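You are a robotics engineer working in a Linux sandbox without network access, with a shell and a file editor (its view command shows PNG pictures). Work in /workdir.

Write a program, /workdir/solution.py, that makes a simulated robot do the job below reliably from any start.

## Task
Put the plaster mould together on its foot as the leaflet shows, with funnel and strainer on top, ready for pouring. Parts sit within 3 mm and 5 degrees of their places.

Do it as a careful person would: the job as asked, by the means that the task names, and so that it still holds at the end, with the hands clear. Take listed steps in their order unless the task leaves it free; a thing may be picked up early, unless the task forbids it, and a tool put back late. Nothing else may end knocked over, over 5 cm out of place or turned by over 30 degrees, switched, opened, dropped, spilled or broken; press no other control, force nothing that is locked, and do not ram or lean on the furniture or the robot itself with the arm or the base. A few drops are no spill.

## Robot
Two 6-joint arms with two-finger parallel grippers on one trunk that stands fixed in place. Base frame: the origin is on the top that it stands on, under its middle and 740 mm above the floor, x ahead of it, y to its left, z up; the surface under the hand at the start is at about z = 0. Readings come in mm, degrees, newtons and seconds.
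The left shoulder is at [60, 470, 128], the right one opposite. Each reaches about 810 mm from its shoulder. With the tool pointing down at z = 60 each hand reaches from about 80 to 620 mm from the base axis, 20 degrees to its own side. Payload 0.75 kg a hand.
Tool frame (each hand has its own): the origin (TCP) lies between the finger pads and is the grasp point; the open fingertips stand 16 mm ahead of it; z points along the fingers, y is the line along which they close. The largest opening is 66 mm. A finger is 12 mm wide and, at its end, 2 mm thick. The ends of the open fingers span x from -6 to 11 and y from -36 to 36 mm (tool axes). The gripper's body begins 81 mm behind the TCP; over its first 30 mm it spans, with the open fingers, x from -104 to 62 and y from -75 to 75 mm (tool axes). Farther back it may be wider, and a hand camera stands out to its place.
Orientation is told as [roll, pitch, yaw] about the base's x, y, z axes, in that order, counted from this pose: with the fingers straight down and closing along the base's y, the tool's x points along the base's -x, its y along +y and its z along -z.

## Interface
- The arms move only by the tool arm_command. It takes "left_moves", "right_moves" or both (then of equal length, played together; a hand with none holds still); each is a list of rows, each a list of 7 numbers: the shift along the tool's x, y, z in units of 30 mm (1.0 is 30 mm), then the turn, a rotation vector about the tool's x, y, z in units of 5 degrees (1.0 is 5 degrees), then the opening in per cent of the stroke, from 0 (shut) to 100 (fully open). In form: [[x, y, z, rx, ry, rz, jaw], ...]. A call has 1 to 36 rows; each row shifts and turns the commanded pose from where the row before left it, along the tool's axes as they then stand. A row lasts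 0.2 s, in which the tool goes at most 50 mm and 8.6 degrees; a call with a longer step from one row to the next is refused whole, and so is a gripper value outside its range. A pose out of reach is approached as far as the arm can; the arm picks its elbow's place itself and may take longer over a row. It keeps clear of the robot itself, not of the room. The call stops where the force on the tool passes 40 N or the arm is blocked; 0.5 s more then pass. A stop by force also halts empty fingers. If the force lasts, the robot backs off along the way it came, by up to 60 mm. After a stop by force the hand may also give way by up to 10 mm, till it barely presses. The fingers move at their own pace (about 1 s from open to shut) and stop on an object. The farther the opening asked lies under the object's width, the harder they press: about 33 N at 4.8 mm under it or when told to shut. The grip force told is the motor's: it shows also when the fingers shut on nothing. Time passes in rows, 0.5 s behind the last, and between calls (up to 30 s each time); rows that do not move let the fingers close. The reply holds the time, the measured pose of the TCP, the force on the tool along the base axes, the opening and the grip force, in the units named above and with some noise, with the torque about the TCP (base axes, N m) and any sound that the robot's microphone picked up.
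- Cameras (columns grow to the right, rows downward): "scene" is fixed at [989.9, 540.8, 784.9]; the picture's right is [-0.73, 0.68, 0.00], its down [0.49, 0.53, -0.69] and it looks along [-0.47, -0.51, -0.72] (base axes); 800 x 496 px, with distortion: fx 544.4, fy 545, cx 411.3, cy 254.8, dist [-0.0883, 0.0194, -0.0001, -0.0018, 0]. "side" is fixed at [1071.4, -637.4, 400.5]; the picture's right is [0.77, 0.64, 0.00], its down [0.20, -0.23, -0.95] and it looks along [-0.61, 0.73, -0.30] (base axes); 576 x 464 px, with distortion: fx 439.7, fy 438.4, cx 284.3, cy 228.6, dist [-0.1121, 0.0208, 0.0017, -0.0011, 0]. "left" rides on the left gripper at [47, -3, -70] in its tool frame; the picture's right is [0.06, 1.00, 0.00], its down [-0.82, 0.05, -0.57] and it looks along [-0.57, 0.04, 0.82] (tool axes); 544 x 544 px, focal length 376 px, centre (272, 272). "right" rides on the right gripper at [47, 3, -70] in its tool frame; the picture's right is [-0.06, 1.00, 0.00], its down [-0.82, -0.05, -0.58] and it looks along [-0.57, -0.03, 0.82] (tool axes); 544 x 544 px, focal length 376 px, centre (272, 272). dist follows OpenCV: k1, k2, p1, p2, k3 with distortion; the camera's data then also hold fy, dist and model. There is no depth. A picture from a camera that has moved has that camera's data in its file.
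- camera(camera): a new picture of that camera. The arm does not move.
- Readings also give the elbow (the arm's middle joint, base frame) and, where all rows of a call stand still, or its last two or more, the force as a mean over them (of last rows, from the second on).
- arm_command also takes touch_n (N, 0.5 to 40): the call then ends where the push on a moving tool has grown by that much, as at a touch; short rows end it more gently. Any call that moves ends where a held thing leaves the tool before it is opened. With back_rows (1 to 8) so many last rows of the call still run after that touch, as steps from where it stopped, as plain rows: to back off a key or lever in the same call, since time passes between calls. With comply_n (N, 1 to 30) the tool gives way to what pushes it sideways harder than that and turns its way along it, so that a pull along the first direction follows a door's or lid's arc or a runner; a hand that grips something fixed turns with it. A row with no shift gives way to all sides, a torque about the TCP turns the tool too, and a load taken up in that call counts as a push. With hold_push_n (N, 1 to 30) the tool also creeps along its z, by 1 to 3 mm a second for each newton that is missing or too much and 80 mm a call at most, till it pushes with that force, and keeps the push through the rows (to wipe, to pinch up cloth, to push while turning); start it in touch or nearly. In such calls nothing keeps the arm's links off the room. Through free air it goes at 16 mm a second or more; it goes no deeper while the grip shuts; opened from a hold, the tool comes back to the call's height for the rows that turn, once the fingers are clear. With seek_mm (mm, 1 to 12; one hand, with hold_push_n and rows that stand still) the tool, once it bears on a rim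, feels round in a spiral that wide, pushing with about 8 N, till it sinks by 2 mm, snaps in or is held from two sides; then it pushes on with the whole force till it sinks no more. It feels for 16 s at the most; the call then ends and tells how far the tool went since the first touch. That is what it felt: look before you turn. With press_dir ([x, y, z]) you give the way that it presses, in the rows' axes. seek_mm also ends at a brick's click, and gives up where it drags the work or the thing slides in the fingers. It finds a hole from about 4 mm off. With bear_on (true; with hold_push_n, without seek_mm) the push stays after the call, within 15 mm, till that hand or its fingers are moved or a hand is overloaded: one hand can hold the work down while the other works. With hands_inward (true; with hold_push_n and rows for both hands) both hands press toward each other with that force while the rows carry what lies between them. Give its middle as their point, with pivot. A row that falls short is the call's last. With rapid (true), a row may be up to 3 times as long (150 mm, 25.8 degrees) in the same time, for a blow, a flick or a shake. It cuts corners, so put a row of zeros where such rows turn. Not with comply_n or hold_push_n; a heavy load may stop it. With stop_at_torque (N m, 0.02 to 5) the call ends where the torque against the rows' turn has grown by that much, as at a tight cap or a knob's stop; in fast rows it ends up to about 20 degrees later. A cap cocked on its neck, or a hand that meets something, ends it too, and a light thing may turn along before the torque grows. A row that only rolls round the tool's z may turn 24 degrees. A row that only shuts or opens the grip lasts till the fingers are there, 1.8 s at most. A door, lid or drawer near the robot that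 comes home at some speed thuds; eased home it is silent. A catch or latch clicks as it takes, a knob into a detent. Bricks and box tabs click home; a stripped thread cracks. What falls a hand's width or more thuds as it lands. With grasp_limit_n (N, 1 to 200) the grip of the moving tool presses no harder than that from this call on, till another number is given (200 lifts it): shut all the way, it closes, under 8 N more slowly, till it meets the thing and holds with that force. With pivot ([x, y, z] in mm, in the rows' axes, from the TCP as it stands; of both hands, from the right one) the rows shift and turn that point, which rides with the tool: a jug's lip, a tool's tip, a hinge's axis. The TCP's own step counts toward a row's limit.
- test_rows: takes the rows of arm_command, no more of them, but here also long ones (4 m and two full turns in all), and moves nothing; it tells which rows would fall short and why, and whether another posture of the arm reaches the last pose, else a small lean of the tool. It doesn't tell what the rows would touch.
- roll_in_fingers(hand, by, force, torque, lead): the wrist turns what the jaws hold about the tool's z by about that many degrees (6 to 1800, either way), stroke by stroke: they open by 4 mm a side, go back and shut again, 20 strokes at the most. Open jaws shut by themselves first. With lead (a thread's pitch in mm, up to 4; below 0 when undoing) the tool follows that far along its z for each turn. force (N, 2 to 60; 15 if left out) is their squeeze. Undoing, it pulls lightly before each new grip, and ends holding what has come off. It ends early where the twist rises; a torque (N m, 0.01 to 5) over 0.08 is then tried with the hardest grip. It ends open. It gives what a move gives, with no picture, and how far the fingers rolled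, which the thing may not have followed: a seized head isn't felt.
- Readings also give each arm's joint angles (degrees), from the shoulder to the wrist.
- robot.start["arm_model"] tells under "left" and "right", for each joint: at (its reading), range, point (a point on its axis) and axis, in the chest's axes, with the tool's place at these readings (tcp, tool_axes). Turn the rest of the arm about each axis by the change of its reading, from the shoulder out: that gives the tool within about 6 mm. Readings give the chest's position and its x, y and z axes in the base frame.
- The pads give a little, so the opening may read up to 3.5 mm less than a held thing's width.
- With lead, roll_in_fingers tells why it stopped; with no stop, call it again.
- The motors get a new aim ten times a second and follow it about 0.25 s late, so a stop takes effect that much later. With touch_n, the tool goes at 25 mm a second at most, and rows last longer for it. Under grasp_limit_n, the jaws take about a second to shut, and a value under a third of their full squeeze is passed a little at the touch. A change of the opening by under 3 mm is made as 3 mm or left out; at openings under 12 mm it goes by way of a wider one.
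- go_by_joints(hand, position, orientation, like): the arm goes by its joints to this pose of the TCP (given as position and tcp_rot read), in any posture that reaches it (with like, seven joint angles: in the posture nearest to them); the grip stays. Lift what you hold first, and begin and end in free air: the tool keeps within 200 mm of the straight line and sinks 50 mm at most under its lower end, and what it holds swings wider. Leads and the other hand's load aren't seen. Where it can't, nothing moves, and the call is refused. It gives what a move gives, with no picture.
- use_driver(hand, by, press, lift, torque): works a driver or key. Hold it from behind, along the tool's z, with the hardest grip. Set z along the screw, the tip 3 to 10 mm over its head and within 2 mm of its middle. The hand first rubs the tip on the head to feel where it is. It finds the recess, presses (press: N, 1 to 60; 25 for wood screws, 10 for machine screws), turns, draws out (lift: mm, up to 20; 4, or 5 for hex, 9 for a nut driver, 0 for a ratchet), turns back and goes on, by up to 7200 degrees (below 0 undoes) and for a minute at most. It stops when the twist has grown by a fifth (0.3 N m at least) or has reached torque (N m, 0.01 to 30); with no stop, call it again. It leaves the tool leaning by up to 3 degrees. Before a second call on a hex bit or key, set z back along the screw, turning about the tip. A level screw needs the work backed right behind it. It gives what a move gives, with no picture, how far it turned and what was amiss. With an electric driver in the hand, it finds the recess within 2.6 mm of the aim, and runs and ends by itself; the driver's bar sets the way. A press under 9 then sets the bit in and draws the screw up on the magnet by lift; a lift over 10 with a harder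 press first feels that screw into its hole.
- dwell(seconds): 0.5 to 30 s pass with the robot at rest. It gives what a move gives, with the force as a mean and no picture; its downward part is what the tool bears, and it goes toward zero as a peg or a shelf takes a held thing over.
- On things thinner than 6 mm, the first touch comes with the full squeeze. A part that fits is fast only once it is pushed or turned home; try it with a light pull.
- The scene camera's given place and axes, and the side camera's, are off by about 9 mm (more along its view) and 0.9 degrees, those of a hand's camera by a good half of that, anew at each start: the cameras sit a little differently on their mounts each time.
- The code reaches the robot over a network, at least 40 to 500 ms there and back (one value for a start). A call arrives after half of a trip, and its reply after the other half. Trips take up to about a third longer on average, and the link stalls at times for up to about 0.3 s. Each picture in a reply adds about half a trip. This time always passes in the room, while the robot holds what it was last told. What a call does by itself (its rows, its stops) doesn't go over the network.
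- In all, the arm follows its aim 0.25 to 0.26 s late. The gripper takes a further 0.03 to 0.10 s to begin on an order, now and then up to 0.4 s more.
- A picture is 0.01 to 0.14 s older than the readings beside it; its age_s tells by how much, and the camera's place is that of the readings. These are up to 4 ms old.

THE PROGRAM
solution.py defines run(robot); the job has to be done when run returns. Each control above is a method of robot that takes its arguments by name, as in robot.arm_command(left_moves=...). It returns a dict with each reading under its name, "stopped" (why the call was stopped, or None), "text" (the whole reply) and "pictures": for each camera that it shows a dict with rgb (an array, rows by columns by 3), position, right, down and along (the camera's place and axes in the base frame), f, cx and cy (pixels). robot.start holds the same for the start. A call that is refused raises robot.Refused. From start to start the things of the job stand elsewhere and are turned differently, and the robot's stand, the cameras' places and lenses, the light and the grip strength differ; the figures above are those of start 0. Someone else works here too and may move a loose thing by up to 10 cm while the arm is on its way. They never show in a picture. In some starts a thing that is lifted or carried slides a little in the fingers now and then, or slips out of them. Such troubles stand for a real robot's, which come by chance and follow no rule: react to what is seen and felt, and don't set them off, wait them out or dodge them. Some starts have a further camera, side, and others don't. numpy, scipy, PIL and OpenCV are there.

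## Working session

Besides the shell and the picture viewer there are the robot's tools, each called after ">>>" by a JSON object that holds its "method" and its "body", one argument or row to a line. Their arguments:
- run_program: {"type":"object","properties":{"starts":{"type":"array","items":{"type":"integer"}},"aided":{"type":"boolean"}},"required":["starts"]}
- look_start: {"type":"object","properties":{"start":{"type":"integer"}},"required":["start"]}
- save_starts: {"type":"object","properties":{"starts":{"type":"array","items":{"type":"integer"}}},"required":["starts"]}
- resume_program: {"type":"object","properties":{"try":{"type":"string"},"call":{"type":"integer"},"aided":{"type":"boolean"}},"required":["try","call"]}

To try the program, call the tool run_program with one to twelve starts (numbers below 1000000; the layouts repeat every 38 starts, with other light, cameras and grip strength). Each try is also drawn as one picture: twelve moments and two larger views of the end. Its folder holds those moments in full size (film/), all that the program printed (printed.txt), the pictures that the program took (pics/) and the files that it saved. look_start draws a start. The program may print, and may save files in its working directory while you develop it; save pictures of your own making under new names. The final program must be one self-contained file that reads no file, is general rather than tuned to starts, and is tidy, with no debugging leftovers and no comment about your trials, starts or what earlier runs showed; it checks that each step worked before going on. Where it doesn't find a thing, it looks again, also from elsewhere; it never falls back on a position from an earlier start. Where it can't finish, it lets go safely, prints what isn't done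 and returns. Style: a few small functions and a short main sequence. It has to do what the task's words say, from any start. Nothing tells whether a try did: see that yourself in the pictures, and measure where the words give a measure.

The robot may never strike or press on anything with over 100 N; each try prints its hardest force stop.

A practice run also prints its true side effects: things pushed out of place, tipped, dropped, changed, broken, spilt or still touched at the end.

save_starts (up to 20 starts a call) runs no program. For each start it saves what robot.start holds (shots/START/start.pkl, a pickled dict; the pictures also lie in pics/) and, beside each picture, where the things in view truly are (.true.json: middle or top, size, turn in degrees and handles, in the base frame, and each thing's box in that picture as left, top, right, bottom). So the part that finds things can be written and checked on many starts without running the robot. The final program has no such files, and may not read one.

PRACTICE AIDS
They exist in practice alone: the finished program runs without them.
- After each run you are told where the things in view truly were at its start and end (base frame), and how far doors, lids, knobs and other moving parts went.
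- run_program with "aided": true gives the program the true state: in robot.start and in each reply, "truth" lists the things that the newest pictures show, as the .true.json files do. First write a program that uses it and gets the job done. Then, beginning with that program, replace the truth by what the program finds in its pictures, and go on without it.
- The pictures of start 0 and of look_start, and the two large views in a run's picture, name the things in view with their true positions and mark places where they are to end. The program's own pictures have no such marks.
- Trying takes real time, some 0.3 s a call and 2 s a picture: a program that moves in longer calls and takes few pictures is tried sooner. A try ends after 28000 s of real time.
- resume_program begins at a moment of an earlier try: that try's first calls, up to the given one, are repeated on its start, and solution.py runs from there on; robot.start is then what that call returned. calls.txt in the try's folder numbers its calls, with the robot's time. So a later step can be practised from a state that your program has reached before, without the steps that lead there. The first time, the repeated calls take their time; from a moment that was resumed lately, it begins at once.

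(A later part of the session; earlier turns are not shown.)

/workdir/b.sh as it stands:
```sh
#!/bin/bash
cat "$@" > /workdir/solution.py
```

>>> {"method": "run_program", "body": {
  "starts": [228,229,230,231,232,233,234,235,236,237],
  "aided": true
}}

```text
start 228: the program ran to its end; ended at 579 s after 227 calls; force stops 0; side effects: none; picture: runs/037_start228/film.png
truly, at the start (base frame, mm): mould foot middle [470.0, 40.0, 15.0], turned 90.0 degrees; mould wall middle [586.0, -317.0, 55.0], turned -174.0 degrees; mould wall middle [497.0, -199.0, 55.0], turned -170.0 degrees; mould wall middle [394.0, -297.0, 55.0], turned 50.0 degrees; mould hoop middle [590.0, 295.0, 19.0], turned 100.0 degrees; pouring collar middle [510.0, 400.0, 25.0], turned 90.0 degrees; slip funnel middle [460.0, 275.0, 42.0], turned 180.0 degrees; slip strainer middle [380.0, 391.0, 21.0], turned -11.0 degrees; mould leaflet middle [164.0, 66.0, 133.0], turned 91.0 degrees; mould wall board middle [495.0, -250.0, 5.0], turned 90.0 degrees; mould fittings board middle [495.0, 330.0, 5.0], turned 90.0 degrees
truly, at the end (base frame, mm): mould foot middle [470.0, 40.0, 15.0], turned 90.0 degrees; mould wall middle [499.0, 41.0, 65.0], turned -60.0 degrees; mould wall middle [454.0, 65.0, 65.0], turned 60.0 degrees; mould wall middle [457.0, 14.0, 65.0], turned 179.0 degrees; mould hoop middle [591.0, 296.0, 19.0], turned 100.0 degrees; pouring collar middle [510.0, 400.0, 25.0], turned 90.0 degrees; slip funnel middle [460.0, 275.0, 42.0], turned 180.0 degrees; slip strainer middle [380.0, 391.0, 21.0], turned -11.0 degrees; mould fittings board middle [495.0, 330.0, 5.0], turned 90.0 degrees; mould wall board middle [495.0, -250.0, 5.0],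 turned 90.0 degrees
Trouble: the wall is not where it was
Trouble: injected: the held thing left the tool
The mould is ready for pouring.

start 229: the program ran to its end; ended at 810 s after 268 calls; force stops 0; side effects: none; picture: runs/037_start229/film.png
truly, at the start (base frame, mm): mould foot middle [470.0, 90.0, 15.0], turned 90.0 degrees; mould wall middle [520.0, -300.0, 55.0], turned 70.0 degrees; mould wall middle [497.0, -149.0, 55.0], turned -170.0 degrees; mould wall middle [394.0, -247.0, 55.0], turned 50.0 degrees; mould hoop middle [590.0, 345.0, 19.0], turned 100.0 degrees; pouring collar middle [510.0, 450.0, 25.0], turned 90.0 degrees; slip funnel middle [460.0, 325.0, 42.0], turned 180.0 degrees; slip strainer middle [328.0, 452.0, 19.0], turned 111.0 degrees; mould fittings board middle [495.0, 380.0, 5.0], turned 90.0 degrees; mould leaflet middle [170.0, 103.0, 133.0], turned 91.0 degrees; mould wall board middle [495.0, -200.0, 5.0], turned 90.0 degrees
truly, at the end (base frame, mm): mould foot middle [470.0, 90.0, 15.0], turned 90.0 degrees; mould wall middle [499.0, 90.0, 65.0], turned -61.0 degrees; mould wall middle [455.0, 114.0, 65.0], turned 59.0 degrees; mould wall middle [457.0, 64.0, 65.0], turned 178.0 degrees; mould hoop middle [590.0, 345.0, 19.0], turned 100.0 degrees; pouring collar middle [510.0, 450.0, 25.0], turned 90.0 degrees; slip funnel middle [460.0, 325.0, 42.0], turned 180.0 degrees; slip strainer middle [328.0, 452.0, 19.0], turned 111.0 degrees; mould fittings board middle [495.0, 380.0, 5.0], turned 90.0 degrees; mould wall board middle [495.0, -200.0, 5.0], turned 90.0 degrees; mould leaflet middle [170.0, 103.0, 133.0], turned 91.0 degrees
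Trouble: the wall is not where it was
Trouble: stopped in row 5 (right hand): the held thing left the tool
Trouble: injected: the held thing left the tool
The mould is ready for pouring.

start 230: the program ran to its end; ended at 531 s after 216 calls; force stops 0; side effects: none; picture: runs/037_start230/film.png
truly, at the start (base frame, mm): mould foot middle [470.0, 40.0, 15.0], turned 90.0 degrees; mould wall middle [563.0, -345.0, 55.0], turned 55.0 degrees; mould wall middle [497.0, -199.0, 55.0], turned -170.0 degrees; mould wall middle [394.0, -297.0, 55.0], turned 50.0 degrees; mould hoop middle [590.0, 295.0, 19.0], turned 100.0 degrees; pouring collar middle [510.0, 400.0, 25.0], turned 90.0 degrees; slip funnel middle [460.0, 275.0, 42.0], turned 180.0 degrees; slip strainer middle [330.0, 422.0, 19.0], turned 100.0 degrees; mould leaflet middle [160.0, 51.0, 133.0], turned 91.0 degrees; mould wall board middle [495.0, -250.0, 5.0], turned 90.0 degrees; mould fittings board middle [495.0, 330.0, 5.0], turned 90.0 degrees
truly, at the end (base frame, mm): mould foot middle [471.0, 39.0, 15.0], turned 90.0 degrees; mould wall middle [500.0, 39.0, 65.0], turned -60.0 degrees; mould wall middle [455.0, 64.0, 65.0], turned 59.0 degrees; mould wall middle [457.0, 14.0, 65.0], turned 178.0 degrees; mould hoop middle [590.0, 295.0, 19.0], turned 100.0 degrees; pouring collar middle [510.0, 400.0, 25.0], turned 90.0 degrees; slip funnel middle [460.0, 275.0, 42.0], turned 180.0 degrees; slip strainer middle [330.0, 422.0, 19.0], turned 100.0 degrees; mould fittings board middle [495.0, 330.0, 5.0], turned 90.0 degrees; mould wall board middle [495.0, -250.0, 5.0], turned 90.0 degrees
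Trouble: injected: the held thing left the tool
The mould is ready for pouring.

start 231: the program ran to its end; ended at 630 s after 220 calls; force stops 0; side effects: none; picture: runs/037_start231/film.png
truly, at the start (base frame, mm): mould foot middle [473.0, -58.0, 15.0], turned 90.0 degrees; mould wall middle [591.0, -402.0, 55.0], turned 105.0 degrees; mould wall middle [497.0, -299.0, 55.0], turned -170.0 degrees; mould wall middle [394.0, -397.0, 55.0], turned 50.0 degrees; mould hoop middle [590.0, 195.0, 19.0], turned 100.0 degrees; pouring collar middle [510.0, 300.0, 25.0], turned 90.0 degrees; slip funnel middle [460.0, 175.0, 42.0], turned 180.0 degrees; slip strainer middle [352.0, 280.0, 21.0], turned 93.0 degrees; mould leaflet middle [171.0, -40.0, 133.0], turned 90.0 degrees; mould fittings board middle [495.0, 230.0, 5.0], turned 90.0 degrees; mould wall board middle [495.0, -350.0, 5.0], turned 90.0 degrees
truly, at the end (base frame, mm): mould foot middle [474.0, -57.0, 15.0], turned 90.0 degrees; mould wall middle [461.0, -83.0, 65.0], turned 180.0 degrees; mould wall middle [458.0, -33.0, 65.0], turned 60.0 degrees; mould wall middle [502.0, -55.0, 65.0], turned -59.0 degrees; mould hoop middle [590.0, 195.0, 19.0], turned 100.0 degrees; pouring collar middle [510.0, 300.0, 25.0], turned 90.0 degrees; slip funnel middle [460.0, 175.0, 42.0], turned 180.0 degrees; slip strainer middle [352.0, 280.0, 21.0], turned 93.0 degrees; mould wall board middle [495.0, -350.0, 5.0], turned 90.0 degrees; mould fittings board middle [495.0, 230.0, 5.0], turned 90.0 degrees
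Trouble: injected: the held thing left the tool
Trouble: stopped in row 6 (right hand): the held thing left the tool
Trouble: the wall is not where it was
Trouble: the wall does not lie as it seemed
Trouble: no grip takes the wall to its place
The mould is ready for pouring.

start 232: the program ran to its end; ended at 1035 s after 337 calls; force stops 0; side effects: none; picture: runs/037_start232/film.png
truly, at the start (base frame, mm): mould foot middle [470.0, -10.0, 15.0], turned 90.0 degrees; mould wall middle [591.0, -352.0, 55.0], turned 105.0 degrees; mould wall middle [497.0, -249.0, 55.0], turned -170.0 degrees; mould wall middle [394.0, -347.0, 55.0], turned 50.0 degrees; mould hoop middle [613.0, 382.0, 19.0], turned 90.0 degrees; pouring collar middle [510.0, 350.0, 25.0], turned 90.0 degrees; slip funnel middle [460.0, 225.0, 42.0], turned -180.0 degrees; slip strainer middle [353.0, 412.0, 18.0], turned 64.0 degrees; mould leaflet middle [161.0, 12.0, 133.0], turned 91.0 degrees; mould fittings board middle [495.0, 280.0, 5.0], turned 90.0 degrees; mould wall board middle [495.0, -300.0, 5.0], turned 90.0 degrees
truly, at the end (base frame, mm): mould foot middle [470.0, -10.0, 15.0], turned 90.0 degrees; mould wall middle [499.0, -8.0, 65.0], turned -60.0 degrees; mould wall middle [455.0, 15.0, 65.0], turned 60.0 degrees; mould wall middle [458.0, -36.0, 65.0], turned 180.0 degrees; mould hoop middle [613.0, 382.0, 19.0], turned 90.0 degrees; pouring collar middle [510.0, 350.0, 25.0], turned 90.0 degrees; slip funnel middle [460.0, 225.0, 42.0], turned -180.0 degrees; slip strainer middle [353.0, 412.0, 18.0], turned 64.0 degrees; mould wall board middle [495.0, -300.0, 5.0], turned 90.0 degrees; mould fittings board middle [495.0, 280.0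, 5.0], turned 90.0 degrees
Trouble: injected: the held thing left the tool
Trouble: no clear way for the right arm
Trouble: no clear way for the right arm
Trouble: no clear way for the right arm
Trouble: no clear way for the right arm
Trouble: no clear way for the right arm
Trouble: no clear way for the right arm
Trouble: no clear way for the right arm
Trouble: no clear way for the right arm
Trouble: no clear way for the right arm
Trouble: no clear way for the right arm
Trouble: no clear way for the right arm
Trouble: no clear way for the right arm
Trouble: no clear way for the right arm
Trouble: no clear way for the right arm
Trouble: no clear way for the right arm
The mould is ready for pouring.

start 233: the program ran to its end; ended at 525 s after 192 calls; force stops 0; side effects: none; picture: runs/037_start233/film.png
truly, at the start (base frame, mm): mould foot middle [470.0, -10.0, 15.0], turned 90.0 degrees; mould wall middle [564.0, -402.0, 55.0], turned -56.0 degrees; mould wall middle [497.0, -249.0, 55.0], turned -170.0 degrees; mould wall middle [394.0, -347.0, 55.0], turned 50.0 degrees; mould hoop middle [590.0, 245.0, 19.0], turned 100.0 degrees; pouring collar middle [510.0, 350.0, 25.0], turned 90.0 degrees; slip funnel middle [460.0, 225.0, 42.0], turned 180.0 degrees; slip strainer middle [290.0, 334.0, 12.0], turned 123.0 degrees; mould leaflet middle [163.0, 16.0, 133.0], turned 89.0 degrees; mould fittings board middle [495.0, 280.0, 5.0], turned 90.0 degrees; mould wall board middle [495.0, -300.0, 5.0], turned 90.0 degrees
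truly, at the end (base frame, mm): mould foot middle [468.0, 1.0, 15.0], turned 92.0 degrees; mould wall middle [497.0, 4.0, 65.0], turned -59.0 degrees; mould wall middle [453.0, 25.0, 65.0], turned 62.0 degrees; mould wall middle [456.0, -25.0, 65.0], turned -178.0 degrees; mould hoop middle [590.0, 245.0, 19.0], turned 100.0 degrees; pouring collar middle [510.0, 350.0, 25.0], turned 90.0 degrees; slip funnel middle [460.0, 225.0, 42.0], turned 180.0 degrees; slip strainer middle [290.0, 334.0, 12.0], turned 123.0 degrees; mould wall board middle [495.0, -300.0, 5.0], turned 90.0 degrees; mould fittings board middle [495.0, 280.0, 5.0], turned 90.0 degrees
Trouble: injected: the held thing left the tool
Trouble: the wall is not where it was
Trouble: stopped in row 7 (right hand): the held thing left the tool
Trouble: the wall is not where it was
The mould is ready for pouring.

start 234: the program ran to its end; ended at 409 s after 158 calls; force stops 0; side effects: none; picture: runs/037_start234/film.png
truly, at the start (base frame, mm): mould foot middle [470.0, -10.0, 15.0], turned 90.0 degrees; mould wall middle [520.0, -392.0, 55.0], turned 77.0 degrees; mould wall middle [503.0, -256.0, 55.0], turned -171.0 degrees; mould wall middle [399.0, -352.0, 55.0], turned 49.0 degrees; mould hoop middle [590.0, 245.0, 19.0], turned 100.0 degrees; pouring collar middle [510.0, 350.0, 25.0], turned 90.0 degrees; slip funnel middle [460.0, 225.0, 42.0], turned 180.0 degrees; slip strainer middle [379.0, 400.0, 21.0], turned -28.0 degrees; mould leaflet middle [183.0, 10.0, 133.0], turned 89.0 degrees; mould fittings board middle [495.0, 280.0, 5.0], turned 90.0 degrees; mould wall board middle [500.0, -307.0, 5.0], turned 89.0 degrees
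truly, at the end (base frame, mm): mould foot middle [470.0, -10.0, 15.0], turned 90.0 degrees; mould wall middle [499.0, -9.0, 65.0], turned -60.0 degrees; mould wall middle [454.0, 15.0, 65.0], turned 60.0 degrees; mould wall middle [457.0, -36.0, 65.0], turned 179.0 degrees; mould hoop middle [590.0, 245.0, 19.0], turned 100.0 degrees; pouring collar middle [510.0, 350.0, 25.0], turned 90.0 degrees; slip funnel middle [460.0, 225.0, 42.0], turned 180.0 degrees; slip strainer middle [379.0, 400.0, 21.0], turned -28.0 degrees; mould wall board middle [500.0, -306.0, 5.0], turned 89.0 degrees; mould fittings board middle [495.0, 280.0, 5.0], turned 90.0 degrees
Trouble: injected: the held thing left the tool
Trouble: stopped in row 20 (right hand): the held thing left the tool
The mould is ready for pouring.

start 235: the program ran to its end; ended at 391 s after 156 calls; force stops 0; side effects: none; picture: runs/037_start235/film.png
truly, at the start (base frame, mm): mould foot middle [470.0, -10.0, 15.0], turned 90.0 degrees; mould wall middle [518.0, -381.0, 55.0], turned -157.0 degrees; mould wall middle [497.0, -249.0, 55.0], turned -170.0 degrees; mould wall middle [394.0, -347.0, 55.0], turned 50.0 degrees; mould hoop middle [590.0, 245.0, 19.0], turned 100.0 degrees; pouring collar middle [510.0, 350.0, 25.0], turned 90.0 degrees; slip funnel middle [460.0, 225.0, 42.0], turned 180.0 degrees; slip strainer middle [360.0, 423.0, 15.0], turned 92.0 degrees; mould leaflet middle [163.0, 6.0, 133.0], turned 91.0 degrees; mould fittings board middle [495.0, 280.0, 5.0], turned 90.0 degrees; mould wall board middle [495.0, -300.0, 5.0], turned 90.0 degrees
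truly, at the end (base frame, mm): mould foot middle [470.0, -10.0, 15.0], turned 90.0 degrees; mould wall middle [499.0, -8.0, 65.0], turned -58.0 degrees; mould wall middle [454.0, 13.0, 65.0], turned 62.0 degrees; mould wall middle [458.0, -36.0, 65.0], turned -178.0 degrees; mould hoop middle [590.0, 245.0, 19.0], turned 100.0 degrees; pouring collar middle [510.0, 350.0, 25.0], turned 90.0 degrees; slip funnel middle [460.0, 225.0, 42.0], turned 180.0 degrees; slip strainer middle [360.0, 423.0, 15.0], turned 92.0 degrees; mould wall board middle [495.0, -300.0, 5.0], turned 90.0 degrees; mould fittings board middle [495.0, 280.0, 5.0], turned 90.0 degrees
Trouble: injected: the held thing left the tool
The mould is ready for pouring.

start 236: the program ran to its end; ended at 469 s after 164 calls; force stops 0; side effects: none; picture: runs/037_start236/film.png
truly, at the start (base frame, mm): mould foot middle [470.0, -10.0, 15.0], turned 90.0 degrees; mould wall middle [514.0, -399.0, 55.0], turned -17.0 degrees; mould wall middle [497.0, -249.0, 55.0], turned -170.0 degrees; mould wall middle [394.0, -347.0, 55.0], turned 50.0 degrees; mould hoop middle [590.0, 245.0, 19.0], turned 100.0 degrees; pouring collar middle [510.0, 350.0, 25.0], turned 90.0 degrees; slip funnel middle [460.0, 225.0, 42.0], turned 180.0 degrees; slip strainer middle [386.0, 376.0, 21.0], turned 141.0 degrees; mould leaflet middle [190.0, -10.0, 133.0], turned 90.0 degrees; mould fittings board middle [495.0, 280.0, 5.0], turned 90.0 degrees; mould wall board middle [495.0, -300.0, 5.0], turned 90.0 degrees
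truly, at the end (base frame, mm): mould foot middle [470.0, -10.0, 15.0], turned 90.0 degrees; mould wall middle [499.0, -8.0, 65.0], turned -59.0 degrees; mould wall middle [454.0, 14.0, 65.0], turned 61.0 degrees; mould wall middle [458.0, -36.0, 65.0], turned -178.0 degrees; mould hoop middle [590.0, 245.0, 19.0], turned 100.0 degrees; pouring collar middle [510.0, 350.0, 25.0], turned 90.0 degrees; slip funnel middle [460.0, 225.0, 42.0], turned 180.0 degrees; slip strainer middle [386.0, 376.0, 21.0], turned 141.0 degrees; mould fittings board middle [495.0, 280.0, 5.0], turned 90.0 degrees; mould wall board middle [495.0, -300.0, 5.0], turned 90.0 degrees
Trouble: injected: the held thing left the tool
Trouble: the wall is not where it was
The mould is ready for pouring.

start 237: the program ran to its end; ended at 289 s after 125 calls; force stops 0; side effects: none; picture: runs/037_start237/film.png
truly, at the start (base frame, mm): mould foot middle [470.0, -10.0, 15.0], turned 90.0 degrees; mould wall middle [519.0, -390.0, 55.0], turned -102.0 degrees; mould wall middle [497.0, -249.0, 55.0], turned -170.0 degrees; mould wall middle [394.0, -347.0, 55.0], turned 50.0 degrees; mould hoop middle [591.0, 247.0, 19.0], turned 101.0 degrees; pouring collar middle [510.0, 351.0, 25.0], turned 91.0 degrees; slip funnel middle [461.0, 226.0, 42.0], turned -179.0 degrees; slip strainer middle [340.0, 358.0, 21.0], turned -98.0 degrees; mould leaflet middle [170.0, -6.0, 133.0], turned 88.0 degrees; mould fittings board middle [495.0, 281.0, 5.0], turned 91.0 degrees; mould wall board middle [495.0, -300.0, 5.0], turned 90.0 degrees
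truly, at the end (base frame, mm): mould foot middle [470.0, -10.0, 15.0], turned 90.0 degrees; mould wall middle [500.0, -7.0, 65.0], turned -59.0 degrees; mould wall middle [455.0, 14.0, 65.0], turned 61.0 degrees; mould wall middle [457.0, -37.0, 65.0], turned -179.0 degrees; mould hoop middle [591.0, 247.0, 19.0], turned 101.0 degrees; pouring collar middle [510.0, 351.0, 25.0], turned 91.0 degrees; slip funnel middle [461.0, 226.0, 42.0], turned -179.0 degrees; slip strainer middle [340.0, 358.0, 21.0], turned -98.0 degrees; mould fittings board middle [495.0, 281.0, 5.0], turned 91.0 degrees; mould wall board middle [495.0, -300.0, 5.0], turned 90.0 degrees
Trouble: injected: the held thing left the tool
The mould is ready for pouring.
```

```bash
cd /workdir && ./b.sh src/[1-9]*.py && wc -l solution.py && grep -n "dbg\|inject" solution.py | head; cat dev/sum2.sh; ls runs | tail -20
```

```text
1848 solution.py
#!/bin/bash
for d in /workdir/runs/$1_start*; do echo "== $(basename $d) $(tail -1 $d/dbg.txt | sed 's/  */ /g') | $(tail -1 $d/printed.txt | cut -c1-60)"; awk '/INJECT drop/{f=1} f' $d/dbg.txt | grep "TROUBLE\|SOUND\|SHOVE\|PLAN\|  wall \[.*tilt \(1[0-9][0-9]\|[2-9][0-9]\)\." | grep -v "injected\|PLAN wall seat" | sed 's/  */ /g; s/TROUBLE //; s/\[ /[/g; s/ grip az.*//; s/ call [0-9]*//; s/ yaw [-0-9.]* truetilt/ tt/' | cut -c1-105 | uniq -f1 | head -${2:-9}; done
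033_start335
033_start338
034_start31
034_start34
035_start19
035_start31
036_start19
036_start305
036_start31
036_start34
037_start228
037_start229
037_start230
037_start231
037_start232
037_start233
037_start234
037_start235
037_start236
037_start237
```

```bash
cd /workdir && cat src/90_main.py
```

```text
# ---------------------------------------------------------------- the job

# A step's part sits at a height and turn on the foot, sinks by depth into its seat, and comes in by one of the entries.
Step = namedtuple("Step", "shape azimuth height depth entries")
SIDEWAYS = [[(48, 34 * side, 28), (14, 3 * side, 20), (0.8, 0, 18)] for side in (-1, 0, 1)]
STEPS = [Step(WALL, 120, 20, 6, SIDEWAYS),
         Step(WALL, 240, 20, 6, SIDEWAYS),
         Step(WALL, 0, 20, 6, SIDEWAYS),
         Step(HOOP, 90, 86, 16, [[(0, 0, 52), (0, 0, 32)]]),
         Step(COLLAR, 0, 103.4, 3.5, [[(0, 0, 34), (0, 0, 14)]]),
         Step(FUNNEL, 0, 113.6, 12, [[(0, 0, 46), (0, 0, 28)]]),
         Step(STRAINER, 90, 167, 7, [[(0, 0, 38), (0, 0, 19)]])]
MOST_TROUBLES = 30
TROUBLES = Trouble, ValueError, IndexError    # the last two: a fit or plan had nothing to work on


def steps_left(bench):
    return [step for step in STEPS if all(thing.step is not step for thing in bench.built)]


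def places(bench, step):
    """The poses that the leaflet allows the part of a step."""
    return [bench.foot.pose @ shift(z=step.height) @ turn("z", step.azimuth + spin)
            for spin in range(0, 360, step.shape.spin or 15)]


def place_of(bench, thing):
    return min(places(bench, thing.step), key=lambda place: norm(place - thing.pose)) if thing.step else thing.pose


def paths_to(bench, step):
    """The ways into the seat of a step. A wall follows the walls already there, with a little room."""
    turns = [miss(thing, place_of(bench, thing))[5] for thing in bench.built if thing.shape is step.shape]
    room = 0.4 if step.shape is WALL and len(turns) < 2 else 0
    give = turn("z", np.clip(sum(turns) / max(len(turns), 1), -2, 2)) @ shift(room)
    return [[place @ give @ shift(*offset) for offset in [*entry, (0, 0, 0)]]
            for place in places(bench, step) for entry in step.entries]


def first_route(bench, step, paths):
    """The part to use for a step, and its route."""
    held = [hand.load for hand in bench.hands if hand.load]
    if not held:
        survey(bench, step)
    spare = held or spares(bench, step)
    for thing in sorted(spare, key=lambda thing: norm(thing.pivot - apply(paths[0][-1], step.shape.middle))):
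        route = plan(bench, thing, paths)
        if route.hand:
            return thing, route
    for thing in spare:
        bench.forget(thing)
    raise Trouble(f"no grip takes the {step.shape.name} to its place")


def put_aside(bench, thing):
    """Stands a part on the table, from a hand or from the mould."""
    paths = paths_to(bench, next(step for step in steps_left(bench) if step.shape is thing.shape))
    while (route := plan(bench, thing, paths, ("table", "aside"))).hand:
        if route.hand.load is thing:
            return set_down(bench, route.hand, route.path)
        take(bench, route.hand, thing, route.grip)
    raise Trouble(f"the {thing.shape.name} cannot be put aside")


def install(bench, step):
    """Takes a part, changes grips as often as its route asks, and puts it into its seat."""
    paths = paths_to(bench, step)
    for thing in sorted(bench.loose, key=lambda thing: -thing.pivot[2]):
        if thing.shape is not step.shape and on_mould(bench, thing):
            put_aside(bench, thing)
    thing, route = first_route(bench, step, paths)
    for _ in range(10):
        hand, handing_over = route.hand, False
        if not hand:
            break
        if route.kind == "drag":
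            drag(bench, thing, route)
            thing, route = first_route(bench, step, paths)
            continue
        if hand.load is not thing:
            take(bench, hand, thing, route.grip)
        elif route.kind == "table":
            set_down(bench, hand, route.path)
        elif route.kind == "air":
            travel(bench, hand, route.path[-1] @ hand.grasp)
            check_hold(hand)
            handing_over = True
        else:
            return fit_in(bench, hand, route.path, step)
        route = plan(bench, thing, paths, handing_over=handing_over)
    raise Trouble(f"no grip takes the {step.shape.name} to its place")


def astray(bench, thing):
    """Whether a built part is seen to be out of its place. One that lies on top is held to a closer measure."""
    off = miss(thing, place_of(bench, thing))
    on_top = thing is bench.built[-1] and thing.shape not in (WALL, HOOP)
    play = min(1.9 + 0.3 * bench.setbacks, 2.8) if on_top else 3
    return thing.seen > 60 and (thing.score < 0.42 or norm(off[:2]) > play or abs(off[2]) > 2.2 or norm(off[3:]) > 4)


def misplaced(bench):
    """The built parts that are out of their places, by the last view from each hand."""
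    wrong = bench.built[1:]
    for _ in range(2):
        measure(bench, wrong)
        wrong = [thing for thing in bench.built[1:] if astray(bench, thing)]
    return wrong


def loosen(bench, wrong):
    """Counts the wrong parts as loose again, with all that is stacked on them. Walls stay as they
    are once the hoop holds them."""
    hooped = any(thing.shape is HOOP for thing in bench.built)
    lowest = min([thing.step.height for thing in wrong if thing.shape not in (WALL, HOOP)], default=np.inf)
    free = [thing for thing in bench.built[1:]
            if thing.step.height > lowest or thing in wrong and not (hooped and thing.shape is WALL)]
    for thing in free:
        bench.built.remove(thing)
        thing.step = None
        if not any(sight(bench, hand.last_view, thing, 20, 10) for hand in bench.hands):
            bench.forget(thing)
    return free


def inspect(bench):
    """Checks the mould, looking again from elsewhere in case of doubt. Gives the parts that are out
    of their places and cannot be got at."""
    wrong = []
    if not all(take_bearings(bench, hand, hand.view(), 8) for hand in bench.hands) or misplaced(bench):
        for hand in bench.hands:
            hand.opening = FULL_OPENING
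            travel(bench, hand, *viewpoints(bench, hand, bench.built[-1], [hand.other.pose]))
            locate(bench, hand, 25)
        wrong = misplaced(bench)
    bench.checked = True
    if loosen(bench, wrong):
        raise Trouble("not in place: " + ", ".join(thing.shape.name for thing in wrong))
    return wrong


def attempt(bench, action, *arguments):
    """Does something that the job can go on without."""
    try:
        action(bench, *arguments)
    except (*TROUBLES, bench.robot.Refused) as trouble:
        print("Trouble:", trouble)


def empty_hands(bench):
    for hand in bench.hands:
        if hand.load:
            put_aside(bench, hand.load)


def recover(bench, trouble):
    bench.setbacks += 1
    bench.searched |= isinstance(trouble, NotFound)
    for hand in bench.hands:
        attempt(bench, back_off, hand)
    if isinstance(trouble, MouldAstray):
        find_mould(bench)
    if bench.setbacks % 4 == 0:
        empty_hands(bench)


def assemble(bench):
    """Does the steps that are left. Gives the parts that are out of place and cannot be got at."""
    if not bench.built:
        find_foot(bench)
    while True:
        if bench.checked:
            install(bench, steps_left(bench)[0])
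        wrong, bench.setbacks, bench.searched = inspect(bench), 0, False
        if not steps_left(bench):
            return wrong


def persevere(bench):
    """Goes on with the assembly after each trouble, while there is hope. Gives what is not done."""
    last = None
    for _ in range(MOST_TROUBLES):
        try:
            if last:
                recover(bench, last)
            return [thing.shape.name for thing in assemble(bench)]
        except (*TROUBLES, bench.robot.Refused) as trouble:
            print("Trouble:", trouble)
            last = trouble
            if bench.searched and isinstance(trouble, NotFound):
                break
    return [step.shape.name for step in steps_left(bench)] or ["the last check"]


def withdraw(bench):
    """Puts down what is still held and takes both hands clear."""
    for hand in bench.hands:
        if hand.load:
            attempt(bench, back_off, hand)
    attempt(bench, empty_hands)
    for hand in 2 * bench.hands:
        attempt(bench, travel, hand, home(hand))


def run(robot):
    bench = Bench(robot)
    undone = persevere(bench)
    withdraw(bench)
    print("Not done: " + ", ".join(undone) if undone else "The mould is ready for pouring.")
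```

```bash
cd /workdir && cat src/50_room.py
```

```text
# ---------------------------------------------------------------- keeping clear

HAND_BOXES = np.array([[(-104, -75, -135), (62, 75, -81)], [(30, -22, -95), (66, 22, -56)]], float)
HAND_CORNERS = np.array([np.where([k & 1, k & 2, k & 4], high, low) for low, high in HAND_BOXES for k in range(8)])


class Bench:
    """The two hands, the parts found so far, and those of them that are built into the mould."""

    def __init__(self, robot):
        self.robot, self.hands = robot, [Hand(robot, "left"), Hand(robot, "right")]
        self.hands[0].other, self.hands[1].other = self.hands[::-1]
        self.things, self.built = [], []
        self.spots, self.boards = set(), set()    # grid places of bare table and of boards
        self.middle, self.lost = 0.0, None        # the y of the foot; where a part went missing
        self.votes = -0.01 * norm(LEAFLET_GUESSES[:, :2, 3] - (290, 0), axis=1)
        self.checked = True                       # the mould has been inspected since its last change
        self.setbacks, self.searched = 0, False   # the troubles of this step; a search of it was in vain
        self.chance = np.random.default_rng(0)

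    @property
    def leaflet(self):
        return LEAFLET_GUESSES[self.votes.argmax()]

    @property
    def foot(self):
        return self.built[0]

    @property
    def loose(self):
        return [thing for thing in self.things if thing not in self.built + [hand.load for hand in self.hands]]

    def forget(self, thing):
        """Drops a part that is no longer where it was thought to be, unless a hand has it."""
        if thing in self.loose:
            self.things.remove(thing)
            self.lost = thing.pivot

    def whims(self, count):
        """Small random costs, which grow with the setbacks, so that what failed is done another way."""
        return self.chance.random(count) * min(1.5, 0.4 * self.setbacks)

    def obstacles(self, hand, skip=()):
        """Points to keep clear of, each followed by the room to leave round it: the leaflet, the
        parts and, if a hand is given, the other arm."""
        card = on_card(np.linspace(-1, 1, 15)[:, None] * (LEAFLET_HALF_WIDTH + 15), np.linspace(0, LEAFLET_HEIGHT, 10))
        groups = [roomy(apply(self.leaflet, card), 5)]
        groups += [roomy(apply(thing.pose, thing.shape.sparse), 0) for thing in self.things
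                   if thing not in skip and not (hand and thing is hand.load)]
        return np.vstack(groups + ([arm_points(hand.other, hand.other.pose)] if hand else []))


def roomy(points, room):
    return np.insert(np.array(points, float), 3, room, axis=1)


def arm_points(hand, pose):
    body = [(x, y, z) for x in np.linspace(-104, 62, 5) for y in np.linspace(-75, 75, 5) for z in (-81, -135)]
    body += [(x, y, z) for x in (-25, 25) for y in (-45, 45) for z in (-45, -190)] + [(55, 0, -56)]
    forearm = np.linspace(hand.links(hand.joints(pose))[0], apply(pose, (0, 0, -HAND_LENGTH)), 8)
    return np.vstack([roomy(apply(pose, body), 12), roomy(apply(pose, fingertips(hand.width)), 0), roomy(forearm, 60)])


def fingertips(opening):
    return np.array([(x, side * (opening / 2 + 2), 16) for x in (-1.4, 8.6) for side in (-1, 1)])


def box_gap(points, low, high):
    return np.maximum(low - points, points - high).max(-1)


def rod_gap(points, starts, ends):
    ways, offsets = (ends - starts)[:, None], points - starts[:, None]
    share = np.clip((offsets * ways).sum(-1) / (ways ** 2).sum(-1), 0, 1)
    return norm(offsets - share[..., None] * ways, axis=-1)


def clearance(hand, joints, opening, obstacles):
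    """For each posture, how far the arm, its gripper and its load stay from obstacles and boards."""
    elbows, poses = hand.links(joints)
    wrists, points = poses[:, :3, 3] - HAND_LENGTH * poses[:, :3, 2], obstacles[:, :3]
    local = (points - poses[:, None, :3, 3]) @ poses[:, :3, :3]
    x, back, out = local[..., 0], 16 - local[..., 2], abs(local[..., 1]) - np.reshape(opening, (-1, 1)) / 2
    gaps = [np.max([-back, back - 100, -out, out - 2 - 0.45 * back, -1.4 - 0.36 * back - x, x - 8.6 - 0.25 * back], 0),
            box_gap(local, (-45, -45, -230), (45, 45, -81)), rod_gap(points, elbows, wrists) - 45]
    gaps += [box_gap(local, *box) for box in HAND_BOXES]
    if hand.load:
        hull = hand.load.shape.hull
        gaps.append(box_gap(apply(hand.grasp, local), hull.min(0), hull.max(0)))
    lowest = np.minimum((poses[:, 2, :3] @ HAND_CORNERS.T).min(1) + poses[:, 2, 3], wrists[:, 2] - 45)
    return np.minimum((np.min(gaps, 0) - obstacles[:, 3]).min(1), lowest - BOARD_TOP + 4)


def joint_margin(joints):
    return np.minimum(joints - JOINT_RANGE[0], JOINT_RANGE[1] - joints).min(-1)


def way_clearance(hand, corners, obstacles):
    """How far a way through these postures stays from everything, with more room asked in its middle."""
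    counts = [int(abs(b - a).dot([1, 1, 0.8, 0.4, 0.4, 0.25]) / 3) + 2 for a, b in zip(corners, corners[1:])]
    joints = np.vstack([np.linspace(a, b, n) for a, b, n in zip(corners, corners[1:], counts)])
    gaps, poses = clearance(hand, joints, max(hand.width, 1), obstacles), hand.links(joints)[1]
    low = apply(inv(hand.grasp), hand.load.shape.sparse) if hand.load else fingertips(hand.width)
    gaps = np.minimum(gaps, (poses[:, 2, :3] @ low.T).min(1) + poses[:, 2, 3] - BOARD_TOP + 4)
    from_ends = [gaps[end] - 3 + 0.12 * norm(poses[:, :3, 3] - poses[end, :3, 3], axis=1) for end in (0, -1)]
    return (gaps - np.minimum(np.minimum(*from_ends), 16)).min()


def ways(start, end, chance):
    """Ways from one posture to another, the plain ones first: straight, lifted, or roundabout."""
    lifts = [rise * np.array([0, -1 - fold, 2 * fold, 0, -fold, 0]) for rise in (4, 8, 13, 19, 27) for fold in (0, 0.8)]
    yield [start, end]
    for up in lifts:
        yield from ([start, start + up, end + up, end], [start, start + up, end], [start, end + up, end])
    for k in range(120):
        up = lifts[k % len(lifts)]
        between = (start + end) / 2 + 1.5 * up + chance.normal(0, [18, 14, 14, 20, 20, 20])
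        yield [start, start + up, between, end + up, end]


def travel(bench, hand, *goals):
    """Takes the hand to the first of the goals that a clear way leads to. The other hand makes
    room if it is in the way."""
    other = hand.other
    for last_chance in (bool(other.load) or np.allclose(goals[0], home(hand)), True):
        obstacles = bench.obstacles(hand)
        for end in hand.joints(np.array(goals)):
            if clearance(hand, end[None], hand.width, arm_points(other, other.pose))[0] > (3 if last_chance else 10):
                for corners in ways(hand.posture, end, bench.chance):
                    if joint_margin(np.array(corners[1:])).min() > -5 and way_clearance(hand, corners, obstacles) >= 0:
                        return hand.swing(corners[1:])
        if last_chance:
            raise Trouble(f"no clear way for the {hand.side} arm")
        travel(bench, other, home(other))


def looking(hand, eye, target, roll=0, top=UP):
    """The tool pose with the camera at the eye and aimed at the target."""
    along = unit(np.subtract(target, eye))
    right = unit(np.cross(along, top))
    return make_pose(np.column_stack([right, np.cross(along, right), along]), eye) @ turn("z", roll) @ inv(hand.mount)


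def overhead(hand, x, y):
    """The pose nearest to a place from which the camera looks down on it."""
    for back in range(0, 200, 25):
        eye = np.array([x - back, y + back * np.sign(hand.shoulder[1] - y), 410])
        for roll in (0, 15, -15, 30, -30):
            pose = looking(hand, eye, (x + 30, y, 0), roll, top=(1, 0, 0))
            if joint_margin(hand.joints(pose)) > 3:
                return pose
    raise Trouble(f"the {hand.side} hand cannot look there")


def home(hand):
    return overhead(hand, 400, 0.8 * hand.shoulder[1])


def viewpoints(bench, hand, thing, tools):
    """The poses from which the hand's camera best sees a thing and the mould, while the other
    hand is at any of the tool poses."""
    centre = (thing.pivot + [*bench.foot.pivot[:2], thing.pivot[2] / 2]) / 2
    eyes = [apply(shift(*centre) @ turn("z", azimuth) @ turn("y", -rise), (distance, 0, 0))
            for azimuth in range(0, 360, 15) for rise, distance in ((22, 215), (35, 215), (48, 230), (30, 270))]
    poses = np.array([[looking(hand, eye, centre, roll) for roll in range(0, 360, 45)] for eye in eyes])
    joints = hand.joints(poses)
    obstacles = np.vstack([bench.obstacles(hand), roomy(apply(thing.pose, thing.shape.sparse), 25)]
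                          + [arm_points(hand.other, tool) for tool in tools])
    ease = np.minimum(joint_margin(joints), 15) - 0.03 * abs(joints - hand.posture)[..., 3:].sum(-1)
    reachable = joint_margin(joints) > 3
    reachable[reachable] = clearance(hand, joints[reachable], FULL_OPENING, obstacles) > 20
    ease[~reachable] = -np.inf
    view, options = copy.copy(hand.last_view), []
    for row in np.flatnonzero(reachable.any(1)):
        pose = poses[row, ease[row].argmax()]
        view.pose = pose @ hand.mount
        view.blockers = [Thing(Gripper(FULL_OPENING, 2), inv(hand.mount)),
                         Thing(Gripper(35, 3), inv(view.pose) @ tools[0])]
        seen = [len(visible_edges(view, t, [thing, *bench.built], every=4)) for t in (thing, bench.foot)]
        steepness = np.clip(unit(eyes[row] - thing.pivot)[2], 0.1, 0.62)
        merit = seen[0] * seen[1] ** 0.3 * steepness * (60 + ease[row].max()) / norm(eyes[row] - centre)
        options.append((merit / (1 + bench.whims(1)[0]), pose))
    if not options:
        raise Trouble(f"the {hand.side} hand has nowhere to look from")
    return [pose for _, pose in sorted(options, key=lambda option: -option[0])[:8]]
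```

```bash
cd /workdir && cat show.sh; grep -n "INJECT\|TROUBLE" runs/037_start232/dbg.txt | cut -c1-150 | head -40; cat runs/037_start232/printed.txt | tail -30
```

```text
#!/bin/bash
# show.sh run [from to] : compact debug log
awk -v a=${2:-0} -v b=${3:-99999} '$1+0>=a && $1+0<=b' runs/$1/dbg.txt | grep -v "${4:-XXXX}" | sed 's/  */ /g; s/\[ /[/g' | cut -c1-150 | awk '{k=$0; sub(/^ *[0-9]+ /,"",k); if(k!=p) print; p=k}'
46:  191 INJECT drop wall [ 419.4 -138.    32.1] yaw -92.4 tilt 30.8 [ -49.7 -119.1   69. ]
47:  191 TROUBLE injected: the held thing left the tool call 64
77:  319 TROUBLE no clear way for the right arm call 115
83:  334 TROUBLE no clear way for the right arm call 121
88:  348 TROUBLE no clear way for the right arm call 126
102:  419 TROUBLE no clear way for the right arm call 150
107:  444 TROUBLE no clear way for the right arm call 155
112:  470 TROUBLE no clear way for the right arm call 160
117:  496 TROUBLE no clear way for the right arm call 165
131:  554 TROUBLE no clear way for the right arm call 188
136:  580 TROUBLE no clear way for the right arm call 193
141:  604 TROUBLE no clear way for the right arm call 198
146:  630 TROUBLE no clear way for the right arm call 203
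160:  693 TROUBLE no clear way for the right arm call 227
165:  719 TROUBLE no clear way for the right arm call 232
170:  744 TROUBLE no clear way for the right arm call 237
175:  769 TROUBLE no clear way for the right arm call 242
Trouble: injected: the held thing left the tool
Trouble: no clear way for the right arm
Trouble: no clear way for the right arm
Trouble: no clear way for the right arm
Trouble: no clear way for the right arm
Trouble: no clear way for the right arm
Trouble: no clear way for the right arm
Trouble: no clear way for the right arm
Trouble: no clear way for the right arm
Trouble: no clear way for the right arm
Trouble: no clear way for the right arm
Trouble: no clear way for the right arm
Trouble: no clear way for the right arm
Trouble: no clear way for the right arm
Trouble: no clear way for the right arm
Trouble: no clear way for the right arm
The mould is ready for pouring.
```

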